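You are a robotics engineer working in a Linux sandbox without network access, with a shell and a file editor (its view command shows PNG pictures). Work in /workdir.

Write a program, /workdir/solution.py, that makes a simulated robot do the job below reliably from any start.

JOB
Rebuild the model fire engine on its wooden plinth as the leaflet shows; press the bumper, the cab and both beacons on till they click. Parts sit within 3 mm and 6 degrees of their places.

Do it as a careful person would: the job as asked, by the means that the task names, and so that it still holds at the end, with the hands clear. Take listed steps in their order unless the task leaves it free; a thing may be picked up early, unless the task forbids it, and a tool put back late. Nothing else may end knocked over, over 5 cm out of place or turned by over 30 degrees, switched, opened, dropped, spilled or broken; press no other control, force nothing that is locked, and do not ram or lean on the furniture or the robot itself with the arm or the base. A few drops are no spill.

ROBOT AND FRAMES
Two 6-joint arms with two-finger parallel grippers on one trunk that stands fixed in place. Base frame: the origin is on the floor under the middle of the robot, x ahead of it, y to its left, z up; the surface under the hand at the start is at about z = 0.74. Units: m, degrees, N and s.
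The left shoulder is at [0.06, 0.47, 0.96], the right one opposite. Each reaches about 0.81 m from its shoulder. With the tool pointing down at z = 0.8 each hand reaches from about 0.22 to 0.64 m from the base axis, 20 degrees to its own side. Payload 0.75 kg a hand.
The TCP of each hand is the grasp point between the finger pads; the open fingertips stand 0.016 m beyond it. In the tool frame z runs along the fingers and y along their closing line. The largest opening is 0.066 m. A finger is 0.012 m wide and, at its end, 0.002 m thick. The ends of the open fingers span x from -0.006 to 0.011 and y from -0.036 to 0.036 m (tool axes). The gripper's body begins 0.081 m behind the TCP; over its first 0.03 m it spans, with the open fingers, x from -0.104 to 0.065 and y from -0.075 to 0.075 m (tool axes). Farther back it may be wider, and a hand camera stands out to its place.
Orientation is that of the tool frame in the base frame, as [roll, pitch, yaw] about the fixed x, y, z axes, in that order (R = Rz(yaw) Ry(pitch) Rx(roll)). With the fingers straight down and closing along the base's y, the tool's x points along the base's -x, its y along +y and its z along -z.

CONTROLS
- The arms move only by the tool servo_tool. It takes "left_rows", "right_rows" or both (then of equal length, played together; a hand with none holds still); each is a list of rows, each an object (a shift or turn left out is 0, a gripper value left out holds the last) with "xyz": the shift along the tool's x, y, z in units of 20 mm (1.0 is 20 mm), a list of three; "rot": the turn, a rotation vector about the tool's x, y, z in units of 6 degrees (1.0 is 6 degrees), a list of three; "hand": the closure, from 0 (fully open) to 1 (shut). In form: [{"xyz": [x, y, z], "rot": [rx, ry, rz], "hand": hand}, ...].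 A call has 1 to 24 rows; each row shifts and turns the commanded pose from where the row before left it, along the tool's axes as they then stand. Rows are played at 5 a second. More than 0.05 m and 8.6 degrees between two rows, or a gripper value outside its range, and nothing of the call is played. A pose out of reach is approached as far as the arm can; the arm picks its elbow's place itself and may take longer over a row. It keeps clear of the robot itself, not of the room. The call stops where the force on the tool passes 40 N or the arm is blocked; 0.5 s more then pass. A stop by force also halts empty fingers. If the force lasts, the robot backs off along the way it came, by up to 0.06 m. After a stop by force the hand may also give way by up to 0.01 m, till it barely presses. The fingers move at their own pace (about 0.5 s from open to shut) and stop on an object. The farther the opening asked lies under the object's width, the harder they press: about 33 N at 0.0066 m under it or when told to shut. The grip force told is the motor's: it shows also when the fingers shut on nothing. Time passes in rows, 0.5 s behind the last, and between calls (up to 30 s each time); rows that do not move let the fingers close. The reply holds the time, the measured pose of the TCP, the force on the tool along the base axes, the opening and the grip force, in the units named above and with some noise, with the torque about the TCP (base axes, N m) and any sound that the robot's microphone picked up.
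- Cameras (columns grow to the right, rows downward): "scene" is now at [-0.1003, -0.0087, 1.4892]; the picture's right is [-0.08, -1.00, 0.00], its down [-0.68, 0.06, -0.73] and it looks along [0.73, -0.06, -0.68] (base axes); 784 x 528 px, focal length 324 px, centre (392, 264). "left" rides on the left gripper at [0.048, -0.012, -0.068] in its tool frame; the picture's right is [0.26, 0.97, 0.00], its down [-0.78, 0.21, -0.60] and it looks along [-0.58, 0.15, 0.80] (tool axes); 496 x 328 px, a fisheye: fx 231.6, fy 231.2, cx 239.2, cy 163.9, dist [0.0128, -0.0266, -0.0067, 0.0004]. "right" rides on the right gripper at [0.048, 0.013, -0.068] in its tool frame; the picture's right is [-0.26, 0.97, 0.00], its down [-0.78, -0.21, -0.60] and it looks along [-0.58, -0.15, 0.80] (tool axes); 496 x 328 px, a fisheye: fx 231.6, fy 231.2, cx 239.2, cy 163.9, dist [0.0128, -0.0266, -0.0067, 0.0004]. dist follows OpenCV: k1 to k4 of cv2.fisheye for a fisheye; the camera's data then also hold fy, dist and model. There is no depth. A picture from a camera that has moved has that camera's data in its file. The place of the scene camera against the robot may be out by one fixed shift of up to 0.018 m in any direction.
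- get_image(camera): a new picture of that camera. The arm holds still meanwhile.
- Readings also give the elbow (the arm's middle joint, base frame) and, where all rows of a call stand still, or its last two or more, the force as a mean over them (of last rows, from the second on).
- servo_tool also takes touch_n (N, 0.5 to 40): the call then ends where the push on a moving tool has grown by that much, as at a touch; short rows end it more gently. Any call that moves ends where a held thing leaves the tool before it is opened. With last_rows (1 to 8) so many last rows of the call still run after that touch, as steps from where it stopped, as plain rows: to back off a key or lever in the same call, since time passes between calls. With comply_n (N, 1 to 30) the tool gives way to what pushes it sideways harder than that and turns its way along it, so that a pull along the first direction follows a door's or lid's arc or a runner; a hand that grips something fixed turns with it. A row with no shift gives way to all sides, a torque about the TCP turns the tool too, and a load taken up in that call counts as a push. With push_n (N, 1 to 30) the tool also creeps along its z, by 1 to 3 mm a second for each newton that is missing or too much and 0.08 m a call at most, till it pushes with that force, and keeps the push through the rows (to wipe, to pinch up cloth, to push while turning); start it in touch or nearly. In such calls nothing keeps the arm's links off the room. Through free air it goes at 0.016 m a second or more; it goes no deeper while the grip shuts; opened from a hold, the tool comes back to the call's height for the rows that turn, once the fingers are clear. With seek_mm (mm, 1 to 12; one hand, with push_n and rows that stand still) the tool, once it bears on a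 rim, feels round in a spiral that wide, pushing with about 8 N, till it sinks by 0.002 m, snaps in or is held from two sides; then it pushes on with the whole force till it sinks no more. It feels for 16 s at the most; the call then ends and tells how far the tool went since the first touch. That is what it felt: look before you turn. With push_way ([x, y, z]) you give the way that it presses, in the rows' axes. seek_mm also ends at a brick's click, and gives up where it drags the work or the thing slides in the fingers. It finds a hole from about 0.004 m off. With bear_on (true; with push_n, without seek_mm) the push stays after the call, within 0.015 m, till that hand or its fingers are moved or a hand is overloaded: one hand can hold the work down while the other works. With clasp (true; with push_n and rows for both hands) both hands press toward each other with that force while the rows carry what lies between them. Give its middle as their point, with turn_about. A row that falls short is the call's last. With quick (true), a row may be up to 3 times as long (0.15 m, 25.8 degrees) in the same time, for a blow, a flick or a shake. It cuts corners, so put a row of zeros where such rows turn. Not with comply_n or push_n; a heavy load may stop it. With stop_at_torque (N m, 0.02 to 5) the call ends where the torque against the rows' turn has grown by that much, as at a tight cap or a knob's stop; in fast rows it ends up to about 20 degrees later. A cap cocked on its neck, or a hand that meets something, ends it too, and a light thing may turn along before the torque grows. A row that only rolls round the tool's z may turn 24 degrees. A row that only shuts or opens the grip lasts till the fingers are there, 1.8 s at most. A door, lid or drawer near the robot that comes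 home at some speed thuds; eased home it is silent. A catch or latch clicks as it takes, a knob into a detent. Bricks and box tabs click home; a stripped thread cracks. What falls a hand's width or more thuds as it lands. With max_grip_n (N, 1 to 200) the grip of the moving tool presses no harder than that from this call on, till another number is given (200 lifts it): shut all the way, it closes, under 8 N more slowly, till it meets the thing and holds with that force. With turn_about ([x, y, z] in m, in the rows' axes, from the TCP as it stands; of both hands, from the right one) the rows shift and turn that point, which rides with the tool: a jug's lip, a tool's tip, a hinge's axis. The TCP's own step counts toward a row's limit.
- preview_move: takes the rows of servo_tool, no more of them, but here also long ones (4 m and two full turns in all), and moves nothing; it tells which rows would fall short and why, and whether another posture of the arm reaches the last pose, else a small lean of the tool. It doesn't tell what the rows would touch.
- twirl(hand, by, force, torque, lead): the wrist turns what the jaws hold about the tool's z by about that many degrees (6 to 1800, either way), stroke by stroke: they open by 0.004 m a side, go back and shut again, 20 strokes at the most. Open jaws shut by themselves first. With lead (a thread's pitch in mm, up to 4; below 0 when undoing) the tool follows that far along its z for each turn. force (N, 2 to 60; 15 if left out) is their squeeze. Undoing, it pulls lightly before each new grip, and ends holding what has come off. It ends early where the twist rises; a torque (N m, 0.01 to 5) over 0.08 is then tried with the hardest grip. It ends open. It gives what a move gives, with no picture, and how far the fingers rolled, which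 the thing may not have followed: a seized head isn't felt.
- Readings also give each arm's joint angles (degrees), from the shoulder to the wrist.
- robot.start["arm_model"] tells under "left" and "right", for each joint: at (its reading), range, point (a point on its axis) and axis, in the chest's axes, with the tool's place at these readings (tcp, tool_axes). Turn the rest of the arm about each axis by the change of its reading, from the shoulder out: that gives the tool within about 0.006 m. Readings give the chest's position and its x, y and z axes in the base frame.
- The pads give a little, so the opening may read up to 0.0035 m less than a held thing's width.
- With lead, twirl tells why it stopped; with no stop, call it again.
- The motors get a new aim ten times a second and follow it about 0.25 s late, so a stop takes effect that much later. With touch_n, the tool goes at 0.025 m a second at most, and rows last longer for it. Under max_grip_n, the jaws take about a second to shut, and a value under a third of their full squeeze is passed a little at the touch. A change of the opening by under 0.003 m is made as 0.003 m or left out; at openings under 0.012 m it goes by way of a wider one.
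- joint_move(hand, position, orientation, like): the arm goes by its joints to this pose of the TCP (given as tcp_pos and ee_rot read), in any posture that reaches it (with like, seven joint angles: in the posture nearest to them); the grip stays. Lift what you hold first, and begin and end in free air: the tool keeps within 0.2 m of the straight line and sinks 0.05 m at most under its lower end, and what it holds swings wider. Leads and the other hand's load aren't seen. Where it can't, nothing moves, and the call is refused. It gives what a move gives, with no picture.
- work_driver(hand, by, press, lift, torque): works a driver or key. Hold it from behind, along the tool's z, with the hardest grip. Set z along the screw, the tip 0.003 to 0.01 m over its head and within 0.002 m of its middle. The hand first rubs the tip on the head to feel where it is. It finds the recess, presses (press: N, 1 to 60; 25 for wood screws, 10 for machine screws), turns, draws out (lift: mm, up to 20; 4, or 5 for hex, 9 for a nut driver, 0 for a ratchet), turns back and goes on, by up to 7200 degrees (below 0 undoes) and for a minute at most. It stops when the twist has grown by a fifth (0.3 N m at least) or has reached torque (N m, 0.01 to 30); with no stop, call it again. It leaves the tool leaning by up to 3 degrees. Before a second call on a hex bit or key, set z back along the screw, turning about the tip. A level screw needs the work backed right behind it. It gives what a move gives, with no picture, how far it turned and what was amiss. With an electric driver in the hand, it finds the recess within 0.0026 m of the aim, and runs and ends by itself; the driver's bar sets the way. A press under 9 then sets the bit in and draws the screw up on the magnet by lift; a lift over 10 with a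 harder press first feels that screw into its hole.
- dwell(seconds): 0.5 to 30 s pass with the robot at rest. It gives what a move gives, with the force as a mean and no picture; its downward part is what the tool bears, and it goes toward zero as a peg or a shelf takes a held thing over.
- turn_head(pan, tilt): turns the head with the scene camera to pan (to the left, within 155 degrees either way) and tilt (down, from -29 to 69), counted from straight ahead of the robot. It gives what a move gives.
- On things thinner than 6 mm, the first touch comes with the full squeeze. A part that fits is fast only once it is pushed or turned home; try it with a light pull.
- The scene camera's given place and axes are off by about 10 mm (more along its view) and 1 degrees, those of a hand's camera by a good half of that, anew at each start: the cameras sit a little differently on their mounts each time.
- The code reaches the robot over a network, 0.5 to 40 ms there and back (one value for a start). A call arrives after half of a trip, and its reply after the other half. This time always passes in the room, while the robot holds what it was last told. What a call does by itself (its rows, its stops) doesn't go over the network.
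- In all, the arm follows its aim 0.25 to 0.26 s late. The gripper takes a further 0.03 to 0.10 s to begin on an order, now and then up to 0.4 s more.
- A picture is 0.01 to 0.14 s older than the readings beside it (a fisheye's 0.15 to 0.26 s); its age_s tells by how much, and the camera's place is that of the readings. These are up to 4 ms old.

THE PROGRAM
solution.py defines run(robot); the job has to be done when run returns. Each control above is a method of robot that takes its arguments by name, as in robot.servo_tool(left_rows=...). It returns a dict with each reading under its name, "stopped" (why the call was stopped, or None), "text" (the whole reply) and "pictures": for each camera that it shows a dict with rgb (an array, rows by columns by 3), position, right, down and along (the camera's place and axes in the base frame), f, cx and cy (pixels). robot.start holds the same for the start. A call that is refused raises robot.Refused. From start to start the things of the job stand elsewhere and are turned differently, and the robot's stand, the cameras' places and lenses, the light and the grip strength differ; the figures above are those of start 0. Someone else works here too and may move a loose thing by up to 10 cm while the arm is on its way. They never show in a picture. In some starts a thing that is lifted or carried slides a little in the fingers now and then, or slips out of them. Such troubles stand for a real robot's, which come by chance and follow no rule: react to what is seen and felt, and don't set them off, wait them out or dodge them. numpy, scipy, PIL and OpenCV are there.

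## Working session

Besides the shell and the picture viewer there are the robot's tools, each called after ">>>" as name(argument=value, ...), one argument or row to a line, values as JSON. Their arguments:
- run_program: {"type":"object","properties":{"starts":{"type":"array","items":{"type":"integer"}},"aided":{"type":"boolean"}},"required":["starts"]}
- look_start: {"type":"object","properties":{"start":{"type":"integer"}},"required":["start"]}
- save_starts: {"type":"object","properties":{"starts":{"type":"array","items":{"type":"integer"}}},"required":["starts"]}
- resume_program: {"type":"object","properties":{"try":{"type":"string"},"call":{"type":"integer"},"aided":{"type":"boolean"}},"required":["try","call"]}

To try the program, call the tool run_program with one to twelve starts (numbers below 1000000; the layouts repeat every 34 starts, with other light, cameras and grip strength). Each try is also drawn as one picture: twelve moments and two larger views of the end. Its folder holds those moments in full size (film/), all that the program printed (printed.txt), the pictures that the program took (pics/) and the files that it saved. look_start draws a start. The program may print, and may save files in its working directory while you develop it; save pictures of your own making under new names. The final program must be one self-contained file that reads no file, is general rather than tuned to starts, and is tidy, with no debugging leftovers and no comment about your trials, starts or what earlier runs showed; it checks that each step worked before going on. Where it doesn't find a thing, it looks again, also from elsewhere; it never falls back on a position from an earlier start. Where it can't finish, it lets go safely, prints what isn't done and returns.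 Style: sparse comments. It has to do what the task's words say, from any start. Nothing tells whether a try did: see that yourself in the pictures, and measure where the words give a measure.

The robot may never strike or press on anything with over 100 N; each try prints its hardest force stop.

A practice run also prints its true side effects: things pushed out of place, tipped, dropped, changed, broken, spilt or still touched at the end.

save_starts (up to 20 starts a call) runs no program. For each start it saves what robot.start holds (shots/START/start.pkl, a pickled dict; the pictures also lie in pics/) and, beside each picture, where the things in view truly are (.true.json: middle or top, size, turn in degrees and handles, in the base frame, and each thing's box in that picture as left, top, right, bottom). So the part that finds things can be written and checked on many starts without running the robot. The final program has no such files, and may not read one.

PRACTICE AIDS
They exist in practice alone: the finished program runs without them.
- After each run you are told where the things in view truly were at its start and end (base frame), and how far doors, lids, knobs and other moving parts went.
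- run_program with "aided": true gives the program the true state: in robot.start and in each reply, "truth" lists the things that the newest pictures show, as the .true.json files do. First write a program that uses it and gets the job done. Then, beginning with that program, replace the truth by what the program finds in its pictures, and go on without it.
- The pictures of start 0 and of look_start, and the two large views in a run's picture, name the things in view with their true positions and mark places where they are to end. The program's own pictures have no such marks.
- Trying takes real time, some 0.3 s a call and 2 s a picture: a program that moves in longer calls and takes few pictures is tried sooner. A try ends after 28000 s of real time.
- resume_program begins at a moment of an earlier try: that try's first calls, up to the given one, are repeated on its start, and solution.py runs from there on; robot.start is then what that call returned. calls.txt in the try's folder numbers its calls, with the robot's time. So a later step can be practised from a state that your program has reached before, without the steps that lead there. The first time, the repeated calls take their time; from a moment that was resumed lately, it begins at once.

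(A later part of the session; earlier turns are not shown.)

```bash
cd /workdir; cat src/c_pic.py src/d_kin.py src/e_fit.py src/g_scene.py
```

```text
# Pictures

BOARD = np.array([170.0, 440.0])
TABLE = -8.0
PITCH = 20.0


def sample(image, uv):
    """The image's values at these pixels, interpolated."""
    flat = uv.reshape(-1, 2).astype(np.float32)
    n = len(flat)
    padded = np.zeros((n // 1000 + 1, 1000, 2), np.float32)
    padded.reshape(-1, 2)[:n] = flat
    values = cv2.remap(image, padded, None, cv2.INTER_LINEAR, borderMode=cv2.BORDER_REPLICATE)
    return values.reshape(-1, *image.shape[2:])[:n].reshape(uv.shape[:-1] + image.shape[2:])


def blur(image, sigma):
    return cv2.GaussianBlur(image, (0, 0), sigma)


def grown(mask, by):
    kernel = cv2.getStructuringElement(cv2.MORPH_ELLIPSE, (2 * abs(by) + 1,) * 2)
    return (cv2.dilate if by > 0 else cv2.erode)(mask.astype(np.uint8), kernel) > 0


class Picture:
    def __init__(self, data):
        self.rgb = np.asarray(data["rgb"], np.float32)
        self.f = np.array([data["f"], data.get("fy", data["f"])])
        self.centre = np.array([data["cx"], data["cy"]])
        self.dist = data["dist"] if data.get("model") == "fisheye" else None
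        u, _, v = np.linalg.svd(np.stack([data["right"], data["down"], data["along"]], 1))
        self.told = pose(1000 * np.array(data["position"]), u @ v)
        self.T = self.told
        self.smooth = blur(self.rgb, 0.7)
        h, w = self.rgb.shape[:2]
        self.pixels = np.stack(np.meshgrid(np.arange(w), np.arange(h)), 2).astype(np.float32)
        self.free = np.zeros((h, w), bool)
        self.free[3:-3, 3:-3] = True
        if self.dist is not None:
            self.free &= np.linalg.norm(self.pixels - [w / 2, h / 2], axis=2) < 0.475 * w
        self.frame = self.free
        soft = blur(self.rgb, 1.5)
        self.green = (soft[..., 1] > 1.12 * soft[..., 0]) & (soft[..., 1] > np.maximum(soft[..., 2], 20))

    def seen_from(self, T, free=None):
        other = copy.copy(self)
        other.T, other.free = T, self.free if free is None else free
        return other

    def bend(self, t):
        k, s = self.dist, t * t
        return 1 + s * (k[0] + s * (k[1] + s * (k[2] + s * k[3])))

    def pixel(self, local):
        if self.dist is None:
            scale = 1 / np.maximum(local[..., 2], 1e-3)
        else:
            r = np.maximum(np.hypot(local[..., 0], local[..., 1]), 1e-9)
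            t = np.minimum(np.arctan2(r, local[..., 2]), 1.3)
            scale = t * self.bend(t) / r
        return local[..., :2] * scale[..., None] * self.f + self.centre

    def ray(self, uv):
        xy = (uv - self.centre) / self.f
        if self.dist is None:
            return unit(np.concatenate([xy, np.ones_like(xy[..., :1])], -1))
        t = r = np.clip(np.linalg.norm(xy, axis=-1, keepdims=True), 1e-9, 1.15)
        for _ in range(6):
            t = r / self.bend(t)
        return np.concatenate([unit(xy) * np.sin(t), np.cos(t)], -1)

    def project(self, points):
        return self.pixel(apply(inv(self.T), points))

    def on_level(self, uv, z=0.0, at=None):
        T = self.T if at is None else at
        d = self.ray(uv) @ T[:3, :3].T
        return T[:3, 3] + d * ((z - T[2, 3]) / np.minimum(d[..., 2:], -1e-3))

    def shows(self, uv):
        h, w = self.free.shape
        return self.free[np.clip(np.rint(uv[..., 1]).astype(int), 0, h - 1),
                         np.clip(np.rint(uv[..., 0]).astype(int), 0, w - 1)]

    def covered(self, solids, T):
        """The pixels that these solids cover when they stand at T."""
        mask = np.zeros(self.free.shape, np.uint8)
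        for _, points, *_ in solids:
            local = apply(inv(self.T) @ T, points)
            if len(local) <= 16:
                t = np.linspace(0, 1, 12)[:, None, None, None]
                local = (local[:, None] * t + local[None] * (1 - t)).reshape(-1, 3)
            local = local[local[:, 2] > 0.2 * np.linalg.norm(local, axis=1)]
            if len(local) >= 3:
                cv2.fillConvexPoly(mask, cv2.convexHull(np.rint(self.pixel(local) * 8).astype(np.int32)), 1, shift=3)
        return mask > 0


def grid_marks(pic):
    """Points on the board's printed lines: their rays, the normals of their planes of sight, weights."""
    region = grown(grown(pic.green, 1), -4) & pic.free
    if region.sum() < 1500:
        return None
    g = blur(np.log(pic.rgb.sum(2) + 10), 1.25)
    gx, gy, xx, xy, yy = (cv2.Sobel(g, cv2.CV_32F, i, j) / (8 if i + j == 1 else 4)
                          for i, j in ((1, 0), (0, 1), (2, 0), (1, 1), (0, 2)))
    ridge = np.maximum(np.hypot((xx - yy) / 2, xy) - (xx + yy) / 2, 0)
    angle = 0.5 * np.arctan2(blur(-2 * xy * ridge, 2.5), blur((yy - xx) * ridge, 2.5))
    nx, ny = np.cos(angle), np.sin(angle)
    curve = -(xx * nx * nx + 2 * xy * nx * ny + yy * ny * ny)
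    along = xx * ny * ny - 2 * xy * nx * ny + yy * nx * nx
    floor = max(0.003, 4.5 * np.median(np.abs(along[region])))
    shift = (gx * nx + gy * ny) / np.maximum(curve, 1e-6)
    m = region & (np.abs(shift) < 0.55) & (curve > floor)
    if m.sum() < 150:
        return None
    uv = pic.pixels[m] + shift[m, None] * np.c_[nx[m], ny[m]]
    rays = pic.ray(uv)
    return rays, unit(np.cross(rays, pic.ray(uv + np.c_[-ny[m], nx[m]]))), np.minimum(curve[m] / floor - 0.7, 4.0)


def grid_axes(normals, R):
    lean = np.abs(normals @ R.T)[:, :2]
    return 1 - lean.argmin(1), lean.min(1)


def fit_grid(pic, marks, T, prior, scales=(4, 3, 2, 1.5, 1, 0.7, 0.5, 0.5)):
    """The camera pose near T that lays the marks on the grid, its information, and the share that fits."""
    rays, normals, weight = marks
    axis, lean = grid_axes(normals, T[:3, :3])
    use = (lean < 0.15) & (rays @ T[2, :3] < -0.3)
    rays, axis, weight = rays[use], axis[use], weight[use]
    if len(rays) < 120:
        return T, np.zeros((6, 6)), 0.0
    i, start = np.arange(len(rays)), T
    for scale in scales:
        d = rays @ T[:3, :3].T
        t = -T[2, 3] / np.minimum(d[:, 2], -0.05)
        x = (T[:3, 3] + d * t[:, None])[i, axis]
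        across = np.zeros_like(d)
        across[i, axis], across[:, 2] = 1, d[i, axis] * t / T[2, 3]
        zoom = pic.f[0] / (t * np.linalg.norm(across, axis=1))
        J = np.c_[across, np.cross(d * t[:, None], across)] * zoom[:, None]
        r = (x - np.round(x / PITCH) * PITCH) * zoom
        w = 0.1 * weight / (1 + (r / scale) ** 2) ** 2
        info = J.T @ (J * w[:, None])
        T = nudge(T, -np.linalg.solve(info + prior, J.T @ (w * r) + prior @ offset(T, start)))
    return T, info, float(weight[np.abs(r) < 0.8].sum() / weight.sum())


def find_grid(pic, marks, T):
    """As fit_grid, for a pose that may be several degrees and some grid cells out."""
    use = np.flatnonzero(marks[0] @ T[2, :3] < -0.6)
    if len(use) < 120:
        return T, np.zeros((6, 6)), 0.0
    rays, normals, weight = (m[use[thinned(len(use), 600)]] for m in marks)
    heights = np.maximum(T[2, 3] + np.arange(-40, 40, 1.0), 30)
    tries = []
    for tip in itertools.product(np.arange(-8, 9) * 0.017, repeat=2):
        R = turn([*tip, 0]) @ T[:3, :3]
        R = rz(-np.angle(weight @ np.exp(4j * np.arctan2(normals @ R[1], normals @ R[0]))) / 4) @ R
        axis, d = grid_axes(normals, R)[0], rays @ R.T
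        waves = np.array([np.exp(2j * np.pi / PITCH * np.outer(heights, d[m, j] / -d[m, 2])) @ weight[m]
                          for j, m in ((0, axis == 0), (1, axis == 1))])
        k = np.abs(waves).sum(0).argmax()
        phase = -np.angle(waves[:, k]) * PITCH / (2 * np.pi)
        xy = phase + np.round((T[:2, 3] - phase) / PITCH) * PITCH
        tries.append((np.abs(waves[:, k]).sum(), pose([*xy, heights[k]], R)))
    tries.sort(key=lambda tried: -tried[0])
    return max((fit_grid(pic, marks, tried, spread(10, 3)) for _, tried in tries[:3]), key=lambda fit: fit[2])


def grid_cells(pic, marks, T):
    """Shifts of T by whole cells, each with how well it suits the board's outline and heavy lines."""
    rays, normals, weight = marks
    green = grown(grown(pic.green, 2), -2)
    steep = pic.free & (pic.ray(pic.pixels) @ T[2, :3] < -0.45)
    inner = pic.on_level(pic.pixels[steep & grown(green, -3)][::10], at=T)[:, :2]
    rim = pic.on_level(pic.pixels[steep & green & ~grown(green, -1) & grown(pic.free, -2)], at=T)[:, :2]
    axis, d = grid_axes(normals, T[:3, :3])[0], rays @ T[:3, :3].T
    lines = np.rint((T[:2, 3] + d[:, :2] * (-T[2, 3] / np.minimum(d[:, 2:], -0.05))) / PITCH).astype(int)
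    heavy = [np.bincount(lines[axis == j, j] % 5, weight[axis == j] ** 2, 5) + 1 for j in (0, 1)]
    for cell in itertools.product(range(-4, 5), repeat=2):
        shift = PITCH * np.array(cell)
        on_rim = (np.abs((np.abs(rim + shift) - BOARD).max(1) - 2) < 6).sum()
        beyond = (np.abs(inner + shift) > BOARD + 8).any(1).sum()
        lined = sum(heavy[j][-cell[j] % 5] / heavy[j].sum() for j in (0, 1))
        yield pose(T[:3, 3] + [*shift, 0], T[:3, :3]), on_rim / 10 - beyond / 5 + 10 * lined


def sight_grid(pic, guess, doubt):
    """The camera's pose by the grid and its information, or None where the grid doesn't settle it."""
    marks = grid_marks(pic)
    if marks is None:
        return None
    wide = np.diag(doubt)[:3].max() > 2.5 ** 2
    T, info, share = find_grid(pic, marks, guess) if wide else fit_grid(pic, marks, guess, np.linalg.inv(doubt) / 4)
    weight = np.linalg.inv(doubt + np.linalg.inv(info + spread(1e3, 1e3)))

    def surprise(tried):
        return offset(tried, guess) @ weight @ offset(tried, guess)

    if wide:
        (first, T), (second, _) = sorted(((surprise(c) / 2 - merit, c) for c, merit in grid_cells(pic, marks, T)),
                                         key=lambda pair: pair[0])[:2]
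        if second - first < 4 or share < 0.86 or surprise(T) > 35:
            return None
    return (T, info) if share > 0.7 and surprise(T) < 70 else None


# Arm kinematics, and how far the readings are from the truth

UPPER_ARM, FOREARM, HAND, CRANK = 305.94, 300.0, 199.7, 11.31 * DEG


def forward(shoulder, q):
    base = rz(q[0])
    fore = base @ ry(q[1] + q[2])
    R = fore @ rz(q[3]) @ ry(q[4]) @ rz(q[5])
    return pose(shoulder + base @ ry(q[1] + CRANK)[:, 2] * UPPER_ARM + fore[:, 2] * FOREARM + R[:, 2] * HAND, R)


def inverse(shoulder, T):
    """The joint angles for one or more tool poses, and the span from shoulder to wrist that they ask for."""
    d = T[..., :3, 3] - T[..., :3, 2] * HAND - shoulder
    span = np.linalg.norm(d, axis=-1)
    s = np.clip(span, 50, UPPER_ARM + FOREARM - 1e-3)
    swing = np.arctan2(d[..., 1], d[..., 0])
    lift = (np.arctan2(np.hypot(d[..., 0], d[..., 1]), d[..., 2]) - CRANK
            - np.arccos((UPPER_ARM ** 2 + s * s - FOREARM ** 2) / (2 * UPPER_ARM * s)))
    elbow = np.pi + CRANK - np.arccos((UPPER_ARM ** 2 + FOREARM ** 2 - s * s) / (2 * UPPER_ARM * FOREARM))
    fore = Rotation.from_euler("ZY", np.stack([swing, lift + elbow], -1)).as_matrix()
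    M = np.swapaxes(fore, -1, -2) @ T[..., :3, :3]
    wrist = (np.arctan2(M[..., 1, 2], M[..., 0, 2]), np.arccos(np.clip(M[..., 2, 2], -1, 1)),
             np.arctan2(M[..., 2, 1], -M[..., 2, 0]))
    return np.stack([swing, lift, elbow, *wrist], -1), span


def gravity_load(q):
    """Gravity's torque on each joint, as a share of the shoulder's at full stretch."""
    fore = ry(q[1] + q[2])
    hand = fore @ rz(q[3]) @ ry(q[4])
    twist = 0.09 * np.cross(UP, hand[:, 2])
    elbow = 0.45 * fore[0, 2] + twist[1]
    return np.array([0, 0.61 * np.sin(q[1] + CRANK) + elbow, elbow, twist @ fore[:, 2], twist @ hand[:, 1], 0])


class Calibration:
    """A Kalman filter from joint readings to the hand camera's true pose.

    State: joint offsets, flex under gravity, the camera's mount, the arm's stand, and
    joint errors that hold only near the last posture seen.
    """
    SIGMA = np.r_[np.array([1, 1, 1, 2.5, 2.5, 2, 0, 0.7, 1.5, 1.5, 1.5, 0]) * DEG, 8, 6, 9, np.full(3, 1.2 * DEG),
                  25, 25, 6, np.array([0.3, 0.3, 1.5, 0.05, 0.08, 0.1, 0.15, 0.15, 0.1]) * DEG]
    LOCAL = slice(24, 30)

    def __init__(self, shoulder, mount, world_from_base):
        self.shoulder, self.mount = shoulder, mount
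        self.stand = world_from_base @ pose(shoulder)
        self.x, self.P = np.zeros(30), np.diag(self.SIGMA ** 2 + 1e-14)
        self.last, self.sightings = np.zeros(6), 0

    def nearness(self, q):
        return np.exp(-np.linalg.norm((q - self.last) / [0.5, 0.5, 0.5, 0.8, 0.8, 1.5]))

    def errors(self, q, x):
        return x[:6] + x[6:12] * gravity_load(q) + x[self.LOCAL]

    def model(self, q, x):
        tool = nudge(self.stand, x[18:24]) @ forward(np.zeros(3), q + self.errors(q, x))
        return tool @ nudge(self.mount, x[12:18])

    def state_at(self, q):
        fade = np.ones(30)
        fade[self.LOCAL] = self.nearness(q)
        P = self.P * np.outer(fade, fade) + np.diag((1 - fade ** 2) * self.SIGMA ** 2)
        return self.x * fade, P

    def camera(self, q):
        return self.model(q, np.r_[self.x[:24], self.x[self.LOCAL] * self.nearness(q)])

    def jacobian(self, q, x):
        T = self.model(q, x)
        return T, np.array([offset(self.model(q, x + d), T) for d in np.eye(30) * 1e-5]).T * 1e5

    def doubt(self, q):
        x, P = self.state_at(q)
        H = self.jacobian(q, x)[1]
        return H @ P @ H.T + np.linalg.inv(spread(0.1, 0.03))

    def learn(self, q, T, info):
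        start, P = self.state_at(q)
        noise = np.linalg.inv(info + spread(1e3, 1e3)) + np.linalg.inv(spread(0.1, 0.04))
        x = start
        for _ in range(3 if self.sightings < 6 else 1):
            guess, H = self.jacobian(q, x)
            gain = P @ H.T @ np.linalg.inv(H @ P @ H.T + noise)
            x = start + gain @ (offset(T, guess) + H @ (x - start))
        P = P - gain @ H @ P
        self.x, self.P, self.last = x, (P + P.T) / 2, q
        self.sightings += 1

    def true_joints(self, camera):
        tool = inv(nudge(self.stand, self.x[18:24])) @ camera @ inv(nudge(self.mount, self.x[12:18]))
        return inverse(np.zeros(3), tool)

    def joints(self, camera):
        """The readings at which the camera truly has this pose."""
        q = true = self.true_joints(camera)[0]
        for _ in range(2):
            q = true - self.errors(q, np.r_[self.x[:24], self.x[self.LOCAL] * self.nearness(q)])
        return q


# Fitting shapes to pictures

ALIKE = 10.0  # so many neighbouring edge points err together


def edge_hits(pic, points, tangents, reach):
    """The picture's edges across these outline points.

    Gives which points show, how a point's motion moves it across its edge (px per mm),
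    and the offsets and strengths of the three best edges near each.
    """
    moved = pic.project(points[:, None] + np.concatenate([np.zeros((len(points), 1, 3)), 0.01 * tangents[:, None],
                                                          np.tile(0.01 * np.eye(3), (len(points), 1, 1))], 1))
    uv, along = moved[:, 0], unit(moved[:, 1] - moved[:, 0])
    across = along[:, ::-1] * [1, -1]
    slope = ((moved[:, 2:] - uv[:, None]) * across[:, None]).sum(2) * 100
    steps = np.arange(-reach - 1, reach + 1.1, 0.5)
    line = uv[:, None] + steps[:, None] * across[:, None]
    profile = sum(sample(pic.smooth, line + k * along[:, None]) for k in (-1.2, 0, 1.2)) / 3
    rise = np.linalg.norm(profile[:, 2:] - profile[:, :-2], axis=2)
    a, b, c = rise[:, :-2], rise[:, 1:-1], rise[:, 2:]
    peak = (b > a) & (b >= c) & pic.shows(line[:, 2:-2])
    strength = peak * np.clip((b - 1.5) / (12 + 0.08 * profile[:, 2:-2].mean(2)), 0, 1) ** 0.7
    place = steps[2:-2] + 0.25 * (a - c) / np.minimum(a - 2 * b + c, -1e-6) * peak
    best = np.argsort(-strength / (1 + (place / reach) ** 2), axis=1)[:, :3]
    return pic.shows(uv), slope, np.take_along_axis(place, best, 1), np.take_along_axis(strength, best, 1)


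def solve_edges(J, places, strengths, prior, pull, scales):
    """The step that lays outline points on edges, its information, and each point's support."""
    x, i = np.zeros(J.shape[1]), np.arange(len(J))
    for scale in scales:
        r = places - (J @ x)[:, None]
        w = strengths / (1 + (r / scale) ** 2) ** 2
        k = w.argmax(1)
        info = J.T @ (J * w[i, k, None])
        x = np.linalg.solve(info + prior, J.T @ (w[i, k] * places[i, k]) + prior @ pull)
    return x, info, (np.minimum(2 * strengths, 1) * np.exp(-(places - (J @ x)[:, None]) ** 2)).max(1)


def fit_shape(shape, T, views, prior, reaches=(4, 3, 2), anchor=None, most=260):
    """The pose near T at which the shape's outline lies on the pictures' edges.

    Each view is (picture, the shape's place on the thing that is fitted, what may hide it). The prior
    holds the pose to the anchor. Gives the pose, its information and the share of the outline that is met.
    """
    anchor = T if anchor is None else anchor
    info, share = np.zeros((6, 6)), 0.0
    for reach in reaches:
        rows = []
        for pic, place, screens in views:
            at, eye = T @ place, pic.T[:3, 3]
            edges = shape.outline(apply(np.linalg.inv(at), eye), most)[0]
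            edges = edges[pic.shows(pic.project(apply(at, edges[:, :3])))]
            for screen, S in screens:
                edges = edges[~screen.hides(apply(inv(S), eye), apply(inv(S) @ at, edges[:, :3]))]
            if len(edges) >= 4:
                points = apply(at, edges[:, :3])
                _, slope, places, strengths = edge_hits(pic, points, edges[:, 3:6] @ at[:3, :3].T, reach)
                rows.append((np.c_[slope, np.cross(points - T[:3, 3], slope)], places, strengths))
        if not rows:
            break
        J, places, strengths = (np.vstack(column) for column in zip(*rows))
        step, info, support = solve_edges(J, places, strengths, ALIKE * prior, offset(anchor, T),
                                          np.geomspace(0.6 * reach, max(0.6, 0.25 * reach), 5))
        T, share = nudge(T, step), float(support.mean())
    return T, info / ALIKE, share


# What is known of the table

class Thing:
    def __init__(self, shape, T, kind=None):
        self.shape, self.T, self.kind = shape, T, kind
        self.pictures = []

    @property
    def centre(self):
        return apply(self.T, self.shape.middle)


class Scene:
    def __init__(self):
        self.board = Thing(Shape([block(MAT, *BOARD, (TABLE, 0))], 2), pose())
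        self.things = [self.board]

    def gap(self, shape, T, skip=(), within=12.0):
        """How far the shape at T is from the table and all on it, told up to 'within'."""
        best = min(apply(T, shape.corners)[:, 2].min() - TABLE, within)
        centre = apply(T, shape.middle)
        for thing in self.things:
            if thing not in skip and np.linalg.norm(thing.centre - centre) < thing.shape.radius + shape.radius + best:
                best = min(best, gap_between(shape, T, thing.shape, thing.T, within))
        return best

    def hand_gap(self, tool, opening, skip=(), within=12.0):
        fingers = min(self.gap(FINGER, T, skip, within) for T in finger_poses(tool, opening))
        return min(fingers, self.gap(BODY, tool, skip, within + 4) - 4)

    def screens(self, thing, eye):
        """The things that may stand between the eye and this one."""
        sight, out = thing.centre - eye, []
        for other in self.things[1:]:
            t = np.clip((other.centre - eye) @ sight / (sight @ sight), 0, 1)
            if other is not thing and np.linalg.norm(eye + t * sight - other.centre) < other.shape.radius + thing.shape.radius:
                out.append((other.shape, other.T))
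        return out

    def fit(self, thing, pictures, prior, **options):
        views = [(pic, np.eye(4), self.screens(thing, pic.T[:3, 3])) for pic in pictures]
        return fit_shape(thing.shape, thing.T, views, prior, **options)


def resting(shape, T):
    """The pose in which a thing with T's lower face lies there: flat, or across the board's edge."""
    down = np.argmax(np.abs(T[2, :3]))
    normal = T[:3, down] * np.sign(T[2, down])
    R = turn(unit(np.cross(normal, UP)) * np.arccos(min(normal[2], 1))) @ T[:3, :3]
    centre = apply(T, shape.middle)
    beyond = np.abs(centre[:2]) - BOARD
    tips = [np.eye(3)]
    if -1 < beyond.max() < shape.radius:
        away = unit(np.maximum(beyond, 0) if beyond.min() > 0 else np.eye(2)[beyond.argmax()]) * np.sign(centre[:2])
        tips = [turn(np.cross(UP, [*away, 0]) * a * DEG) for a in range(30)]
    points = (shape.probes - shape.middle) @ np.swapaxes(np.array(tips) @ R, 1, 2)
    out = (np.abs(points[..., :2] + centre[:2]) - BOARD).max(2)
    heights = (np.clip(-8 * out, TABLE, 0) - points[..., 2]).max(1)
    k = np.argmin(heights + 0.002 * np.arange(len(tips)))
    return pose([*centre[:2], heights[k]], tips[k] @ R) @ pose(-shape.middle)


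def rest_prior(thing, shift, angle):
    """How a thing at rest can be off: freely along the table, hardly at all in height and tilt."""
    beyond = (np.abs(thing.centre[:2]) - BOARD).max()
    if np.abs(thing.T[2, :3]).max() < 0.9998 or abs(beyond) < 4:
        return spread(np.array([shift, shift, 1.0]), np.array([2.5, 2.5, angle]))
    return spread(np.array([shift, shift, 0.1]), np.array([0.1, 0.1, angle]))


def gap_between(a, A, b, B, within):
    relative = inv(B) @ A
    return min(b.distance(apply(relative, a.probes), within).min(), a.distance(apply(inv(relative), b.probes), within).min())


def find_board(pic):
    """The board's pose in the base frame, roughly, from the head's picture."""
    step, top = 4.0, 748.0
    x, y = np.meshgrid(np.arange(-100, 1000, step), np.arange(-800, 800, step))
    bright = blur(pic.rgb, 1.0).sum(2) > 1.5 * np.median(pic.rgb.sum(2)[pic.green]) if pic.green.any() else pic.green
    merit = np.where(pic.green, 1, np.where(bright, -0.7, 0)).astype(np.float32) * pic.free
    found = []
    for yaw in np.arange(-20, 20.1, 0.5) * DEG:
        cells = sample(merit, pic.project(np.stack([x, y, np.full_like(x, top)], 2) @ rz(yaw).T))
        cover = cv2.blur(cells, tuple(int(n) for n in 2 * BOARD / step), borderType=cv2.BORDER_CONSTANT)
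        best = cover > cover.max() - 0.002
        found.append((cover.max(), pose(rz(yaw) @ [x[best].mean(), y[best].mean(), top], rz(yaw))))
    cover, T = max(found, key=lambda pair: pair[0])
    return T if cover > 0.35 else None
```

```bash
cd /workdir; cat src/h_arm.py src/i_plan.py src/m_job.py
```

```text
# Moving an arm

OPEN = 66.0
LOWEST, HIGHEST = np.array([[-100, -95, 31, -160, 18, -165], [100, 65, 170, 160, 120, 165]]) * DEG


def sag(q):
    return (np.array([0, 1.3 * gravity_load(q)[1], 0.65, 0, 0, 0])) * DEG


def stiction(q):
    return np.array([0.17, 0.2 + 0.65 * abs(gravity_load(q)[1]), 0.3, 0.2, 0.2, 0.2]) * DEG


class Arm:
    """One arm. Its poses are the gripper's true ones in the world frame."""

    def __init__(self, robot, side, world_from_base, scene):
        self.robot, self.side, self.scene = robot, side, scene
        self.outward = 1 if side == "left" else -1
        self.shoulder = np.array([60, 470 * self.outward, 960.0])
        self.sounds = ""
        self.read(robot.start)
        self.mount = inv(self.reading) @ Picture(robot.start["pictures"][side]).told
        self.cal = Calibration(self.shoulder, self.mount, world_from_base)
        self.trim, self.told = np.zeros(6), None
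        self.opening, self.load, self.finger_margin = OPEN, None, None

    def read(self, reply):
        turned = Rotation.from_euler("xyz", reply[self.side + "_ee_rot"], degrees=True).as_matrix()
        self.reading = pose(1000 * np.array(reply[self.side + "_tcp_pos"]), turned)
        self.q = inverse(self.shoulder, self.reading)[0]
        self.width = 1000 * reply[self.side + "_gripper_width"]
        self.reply = reply
        self.sounds += reply.get("heard") or ""

    @property
    def tool(self):
        return self.cal.camera(self.q) @ inv(self.mount)

    def joints(self, tool):
        return self.cal.joints(tool @ self.mount)

    def strain(self, tools, upright=1.0):
        """How awkward these tool poses are; infinite where out of reach."""
        q, span = self.cal.true_joints(tools @ self.mount)
        q = q - self.cal.x[:6]
        lean = np.arccos(np.clip(-tools[..., 2, 2], -1, 1))
        cost = (upright * (lean / (30 * DEG)) ** 2 + (np.maximum(span - 540, 0) / 35) ** 2 + 0.3 * (q[..., 5] / np.pi) ** 2
                + (np.maximum(np.maximum(LOWEST - q, q - HIGHEST) / (15 * DEG) + 1, 0) ** 2).sum(-1))
        return np.where(((q > LOWEST) & (q < HIGHEST)).all(-1), cost, np.inf)

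    def jump(self, q):
        """Goes by the joints to these readings; this also makes the commanded pose known."""
        self.told = forward(self.shoulder, q - sag(q))
        angles = Rotation.from_matrix(self.told[:3, :3]).as_euler("xyz", degrees=True)
        self.read(self.robot.joint_move(hand=self.side, position=(self.told[:3, 3] / 1000).tolist(), orientation=angles.tolist()))

    def play(self, commands, **options):
        """Commands these joint angles in turn. False if the robot stopped short."""
        rows = []
        for q in commands:
            goal = forward(self.shoulder, np.clip(q, LOWEST - 7 * DEG, HIGHEST + 4 * DEG))
            whole = offset(goal, self.told)
            count = int(max(np.linalg.norm(whole[:3]) / 48, np.linalg.norm(whole[3:]) / (8.3 * DEG))) + 1
            for _ in range(count):
                step = whole.reshape(2, 3) @ self.told[:3, :3] / count
                rows.append({"xyz": (step[0] / 20).tolist(), "rot": (step[1] / (6 * DEG)).tolist()})
                self.told = nudge(self.told, whole / count)
        return all(self.send(rows[i:i + 24], **options) for i in range(0, len(rows), 24))

    def send(self, rows, **options):
        self.read(self.robot.servo_tool(**{self.side + "_rows": rows}, **options))
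        if self.reply["stopped"]:
            self.told = self.reading
        return not self.reply["stopped"]

    def grip(self, opening, **options):
        self.opening = opening
        return self.send([{"hand": 1 - opening / OPEN}, {}], **options)

    def glide(self, corners, pace=35.0, rest=1):
        """Runs through these poses on straight legs, easing into each."""
        commands, start, q0 = [], self.tool, self.q
        for corner in corners:
            q1 = self.joints(corner)
            count = int(1.3 * max(np.linalg.norm((corner - start)[:3, 3]) / pace, np.abs(q1 - q0).max() / (8 * DEG))) + 1
            for u in np.arange(1, count + 1) / count:
                q = self.joints(self.between(start, corner, 0.5 * u + 0.25 * (1 - np.cos(np.pi * u))))
                commands.append(q - sag(q) + self.trim + np.clip((q1 - q0) / DEG, -1, 1) * stiction(q))
            start, q0 = corner, q1
        going = self.play(commands + commands[-1:] * rest)
        lag = self.q - sag(self.q) - inverse(self.shoulder, self.told)[0]
        if going and (np.abs(lag) > stiction(self.q) + 1.2 * DEG).any() and self.room(self.tool) > 8:
            self.trim[:] = 0
            self.jump(self.q)
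        return going

    def between(self, a, b, u):
        q = self.joints(a) * (1 - u) + self.joints(b) * u
        return pose(a[:3, 3] * (1 - u) + b[:3, 3] * u, (self.cal.camera(q) @ inv(self.mount))[:3, :3])

    def room(self, tool):
        skip = [self.load.thing] if self.load else []
        gap = self.scene.hand_gap(tool, self.width, skip, 20)
        return min(gap, self.scene.gap(self.load.thing.shape, tool @ self.load.place, skip, 20)) if self.load else gap

    def clear(self, a, b, margin):
        count = int(max(np.linalg.norm((b - a)[:3, 3]) / 15, np.abs(self.joints(b) - self.joints(a)).max() / (7 * DEG))) + 2
        return all(self.room(self.between(a, b, u)) > margin for u in np.linspace(0, 1, count))

    def route(self, start, goal):
        """Up, across at the lowest height that is free, and down."""
        for height in max(start[2, 3], goal[2, 3]) + np.arange(0, 180, 20):
            a, b = raised(start, height - start[2, 3]), raised(goal, height - goal[2, 3])
            if self.clear(a, b, 16) and self.clear(start, a, min(self.room(start) - 2, 4)) and self.clear(b, goal, min(self.room(goal) - 2, 4)):
                return [a, b, goal]
        return None

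    def travel(self, goal):
        start = self.tool
        corners = self.route(start, goal)
        if corners is None:
            hub = pose((-60, 250 * self.outward, 200), ry(np.pi))
            legs = self.route(start, hub), self.route(hub, goal)
            if None in legs:
                raise Trouble("no free way for the %s hand" % self.side)
            corners = legs[0] + legs[1]
        corners = [c for c, last in zip(corners, [start] + corners) if np.abs(c - last).max() > 1e-3] or [goal]
        return self.glide(corners)

    def step(self, goal, point=PAD, learn=True):
        """One small move toward the goal against the joints' friction. The big joints make up for the wrist."""
        q = self.joints(goal)
        moves = np.abs(q - self.q) > np.array([0, 0, 0, 0.3, 0.3, 0.25]) * DEG
        q = np.where(moves, q, self.q)

        def tip(joints):
            return apply(self.cal.camera(joints) @ inv(self.mount), point)

        J = np.array([tip(q + d) - tip(q) for d in np.eye(6)[:3] * 1e-4]).T * 1e4
        q[:3] += np.linalg.solve(J, apply(goal, point) - tip(q))
        moves[:3] = np.abs(q - self.q)[:3] * np.linalg.norm(J, axis=0) > 0.25
        going = self.play([q - sag(q) + self.trim + moves * np.sign(q - self.q) * stiction(q)])
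        if learn:
            self.trim = np.clip(self.trim + moves * np.clip(0.6 * (q - self.q), -0.3 * DEG, 0.3 * DEG), -DEG, DEG)
        return going

    def relax(self):
        return self.play([self.q - sag(self.q) + self.trim])

    def miss(self, goal, point=PAD):
        return apply(self.tool, point) - apply(goal, point)

    def settle(self, goal, point=PAD, within=0.6, tries=10):
        for _ in range(tries):
            miss = self.miss(goal, point)
            if np.hypot(*miss[:2]) < within and abs(miss[2]) < 1.5 * within and np.linalg.norm(offset(self.tool, goal)[3:]) < 0.7 * DEG:
                return True
            self.step(goal, point)
        return False

    def vantage(self, target, distance, heading, tilt):
        """A free pose, as near to the wish as may be, from which the camera looks at the target."""
        tools, costs = [], []
        for swing, dip, farther in itertools.product((0, 20, -20, 45, -45, 80, -80), (0, 10, -10, 20, 30), (1, 1.2, 1.45)):
            R = rz((heading + swing) * DEG) @ ry(np.pi - (tilt + dip) * DEG)
            tools.append(pose(target - R[:, 2] * distance * farther, R @ ry(36 * DEG)) @ pose(-self.mount[:3, 3]))
            costs.append((swing / 30) ** 2 + (dip / 12) ** 2 + 6 * (farther - 1))
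        costs = costs + self.strain(np.array(tools), 0.1)
        return next((tools[i] for i in np.argsort(costs) if costs[i] < np.inf and self.room(tools[i]) > 14), None)

    def look(self):
        self.read(self.robot.dwell(seconds=0.5))
        pic = Picture(self.robot.get_image(camera=self.side)["pictures"][self.side])
        sight = sight_grid(pic, self.cal.camera(self.q), self.cal.doubt(self.q))
        if sight:
            self.cal.learn(self.q, *sight)
        pic.T, pic.sure, pic.q, pic.opening = self.cal.camera(self.q), bool(sight), self.q, self.width
        if self.finger_margin:
            self.mask_fingers(pic)
        return pic

    def mask_fingers(self, pic):
        for T in finger_poses(pic.T @ inv(self.mount), pic.opening):
            pic.free = (pic.free & ~grown(pic.covered(FINGER.solids[:1], T), self.finger_margin)
                        & ~grown(pic.covered(FINGER.solids[1:], T), 2 * self.finger_margin))

    def fit_fingers(self, pictures):
        """Finds how the camera sits against the fingers."""
        guess = inv(nudge(self.cal.mount, self.cal.x[12:18]))
        views = []
        for pic in pictures:
            tips = pic.seen_from(np.eye(4))
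            for place in finger_poses(np.eye(4), pic.opening):
                cut = [(BLACK, block(BLACK, 25, (-10, 25), (-22, 30))[1])]
                views.append((tips.seen_from(np.eye(4), pic.frame & tips.covered(cut, guess @ place)), place, []))
        tool, _, share = fit_shape(FINGERTIP, guess, views, spread(2.5, 2.5), (14, 10, 7, 5, 3, 2, 2))
        self.mount, self.finger_margin = inv(tool), 3
        return share


class Trouble(Exception):
    """Something didn't go as planned."""


# Choosing a hand and a grasp

class Plan:
    def __init__(self, cost, arm, grasp, width, opening, pick_spin, goal_spin):
        self.cost, self.arm, self.grasp, self.width, self.opening = cost, arm, grasp, width, opening
        self.pick_spin, self.goal_spin = pick_spin, goal_spin


def grasp_strains(arm, kind, T):
    """The arm's strain for each spin and grasp of a part that stands at T."""
    tools = (T @ kind.spins)[:, None] @ kind.grasps
    steep = (tools[..., 2, 2] < -0.35) & (np.abs(tools[..., 2, 1]) < 0.45)
    strains = np.full(steep.shape, np.inf)
    if steep.any():
        lifted = tools[steep] + pose(UP * 35) - np.eye(4)
        strains[steep] = (arm.strain(tools[steep]) + arm.strain(lifted)) / 2
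    return strains


def crowding(scene, thing, T, grasp, opening, least):
    """A cost for how near the hand comes to other things on its way down to this grasp."""
    tool = T @ grasp
    own = min(gap_between(BODY, tool, thing.shape, T, 8) - 4,
              *(gap_between(FINGER, F, thing.shape, T, 8) for F in finger_poses(tool, opening)))
    if own < 1:
        return np.inf
    gap = np.inf
    for dz in (0, 12, 30, 60):
        gap = min(gap, scene.hand_gap(raised(tool, dz), opening, [thing], 5) - min(dz / 10, 2))
        if gap < least:
            return np.inf
    return 0.25 * max(3 - gap, 0) ** 2


def plan_transfer(arms, scene, thing, start, goal, shunned=(), effort=160):
    """The best way to take a thing from start to goal in one grasp, or None."""
    kind, options, best = thing.kind, [], None
    for arm in arms:
        first, second = grasp_strains(arm, kind, start), grasp_strains(arm, kind, goal)
        extra = 0.5 * kind.ranks
        for other, grasp in shunned:
            extra = extra + 3.0 * (other is arm) * (np.abs(kind.grasps - grasp)[:, :3, :3].max((1, 2)) < 0.3)
        bounds = first.min(0) + second.min(0) + extra
        options += [(bounds[g], arm, g, first[:, g], second[:, g], extra[g]) for g in np.flatnonzero(bounds < np.inf)]
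    for bound, arm, g, first, second, extra in sorted(options, key=lambda option: option[0])[:effort]:
        if best and bound >= best.cost:
            break
        grasp, width = kind.grasps[g], kind.widths[g]

        def cheapest(T, strains, openings, least):
            found = (np.inf, None, None)
            for s, (penalty, opening) in itertools.product(np.argsort(strains)[:12], openings):
                if strains[s] + penalty < found[0]:
                    cost = strains[s] + penalty + crowding(scene, thing, T @ kind.spins[s], grasp, opening, least)
                    found = min(found, (cost, kind.spins[s], opening), key=lambda tried: tried[0])
            return found

        down = cheapest(goal, second, [(0, min(width + 5, OPEN))], 0.2)
        if down[0] < np.inf:
            up = cheapest(start, first, [(0, min(max(width + 16, 32), OPEN)), (0.7, min(width + 8, OPEN))], 1.2)
            cost = up[0] + down[0] + extra
            if cost < (best.cost if best else np.inf):
                best = Plan(cost, arm, grasp, width, up[2], up[1], down[1])
    return best


# The job

class Load:
    def __init__(self, thing, place, width):
        self.thing, self.place, self.width = thing, place, width


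class Builder:
    def __init__(self, robot):
        self.robot, self.scene, self.arms, self.parts = robot, Scene(), [], {}

    def start(self):
        self.arms = [Arm(self.robot, side, pose(), self.scene) for side in ("left", "right")]
        for arm in self.arms:
            arm.jump(inverse(arm.shoulder, raised(arm.reading, max(1000 - arm.reading[2, 3], 5)))[0])
            self.park(arm)
        board = None
        for pan, tilt in ((-4, 52), (10, 45), (-20, 45), (0, 62)):
            self.robot.turn_head(pan=pan, tilt=tilt)
            self.overview = Picture(self.robot.get_image(camera="scene")["pictures"]["scene"])
            board = find_board(self.overview)
            if board is not None:
                break
        else:
            raise Trouble("the work board isn't in sight")
        for arm in self.arms:
            arm.cal = Calibration(arm.shoulder, arm.mount, inv(board))
        self.overview.T = inv(board) @ self.overview.told

    def park(self, arm):
        home = pose((290, 480 * arm.outward, 990), ry(np.pi))
        if arm.cal.sightings:
            arm.travel(arm.cal.camera(inverse(arm.shoulder, home)[0]) @ inv(arm.mount))
        else:
            count = int(np.linalg.norm(offset(home, arm.reading)[:3]) / 30) + 2
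            q0, q1 = arm.q, inverse(arm.shoulder, home)[0]
            arm.play([q0 + (q1 - q0) * u - sag(q1) for u in np.linspace(0, 1, count)])

    def survey(self, arm):
        s, pictures = arm.outward, []
        for x, y, distance, heading, tilt in SURVEY:
            view = arm.vantage(np.array([x, s * y, 0]), distance, s * heading, tilt)
            if view is not None:
                arm.travel(view)
                pictures.append(arm.look())
        arm.grip(20)
        arm.fit_fingers(pictures[-4:] + [arm.look()])
        arm.grip(OPEN)
        for pic in pictures:
            arm.mask_fingers(pic)
        self.park(arm)
        return pictures

    def check(self, thing, pic, shift=2.0, angle=3.0, reaches=(5, 3, 2)):
        """Refits a loose thing with a new picture."""
        thing.pictures = thing.pictures[-3:] + [pic]
        thing.T, _, share = self.scene.fit(thing, thing.pictures, rest_prior(thing, shift, angle), reaches=reaches)
        return share

    def pick(self, thing, plan):
        arm = plan.arm
        thing.T = thing.T @ plan.pick_spin
        arm.grip(OPEN)
        arm.travel(raised(thing.T @ plan.grasp, 40))
        self.check(thing, arm.look())
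        arm.grip(plan.opening)
        arm.glide([raised(thing.T @ plan.grasp, 14)])
        arm.settle(raised(thing.T @ plan.grasp, 10), within=1.0)
        self.check(thing, arm.look(), reaches=(3, 2))
        for dz in (5, 1.5):
            arm.step(raised(thing.T @ plan.grasp, dz))
        arm.settle(thing.T @ plan.grasp, within=0.8)
        self.check(thing, arm.look(), reaches=(3, 2))
        place = inv(arm.tool) @ thing.T
        arm.grip(0, max_grip_n=25)
        load = arm.load = Load(thing, self.squared(place, plan.grasp), arm.width)
        self.in_hand(arm, arm.look())
        arm.glide([raised(arm.tool, 25)], pace=12)
        self.in_hand(arm, arm.look())

    @staticmethod
    def squared(place, grasp):
        """Where a part at this place in the hand comes to lie when the jaws have closed on it."""
        middle = apply(grasp, PAD)
        axis, at = place[:3, :3] @ grasp[:3, 1], apply(place, middle)
        R = turn(np.cross(axis, [0, 1, 0])) @ place[:3, :3]
        return pose(at * [1, 0, 1], R) @ pose(-middle)

    def in_hand(self, arm, pic):
        load = arm.load
        view = pic.seen_from(arm.mount)
        load.place, _, share = fit_shape(load.thing.shape, load.place, [(view, np.eye(4), [])],
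                                         spread(np.array([0.4, 0.3, 0.3]), 0.7), (4, 3, 2))
        return share

    def seat(self, step):
        return self.parts[step[2]].T @ pose(step[3])

    def watch(self, step, pic, arm):
        """Refits the chassis and the carrier of this step."""
        if arm.load:
            pic = pic.seen_from(pic.T, pic.free & ~grown(pic.covered(arm.load.thing.shape.solids, arm.tool @ arm.load.place), 3))
        chassis = self.parts["chassis"]
        before = chassis.T
        chassis.pictures = chassis.pictures[-2:] + [pic]
        chassis.T = self.scene.fit(chassis, chassis.pictures, rest_prior(chassis, 1.0, 0.5), reaches=(3, 2), most=700)[0]
        for name, *_ in STEPS:
            if name in self.done:
                self.parts[name].T = chassis.T @ inv(before) @ self.parts[name].T
        if step[2] != "chassis":
            carrier = self.parts[step[2]]
            carrier.T = self.scene.fit(carrier, [pic], spread(np.array([0.3, 0.3, 0.1]), np.array([0.1, 0.1, 0.3])), reaches=(3, 2))[0]


SURVEY = [(-120, 370, 215, 0, 10), (40, 400, 215, 20, 15), (250, 400, 230, 0, 42), (270, 270, 240, -20, 45),
          (130, 300, 200, -30, 25), (90, 90, 260, -45, 25), (-60, 10, 230, -70, 35), (-110, 170, 200, -100, 10),
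          (20, 210, 200, -60, 15), (-20, 300, 190, -40, 30)]
```

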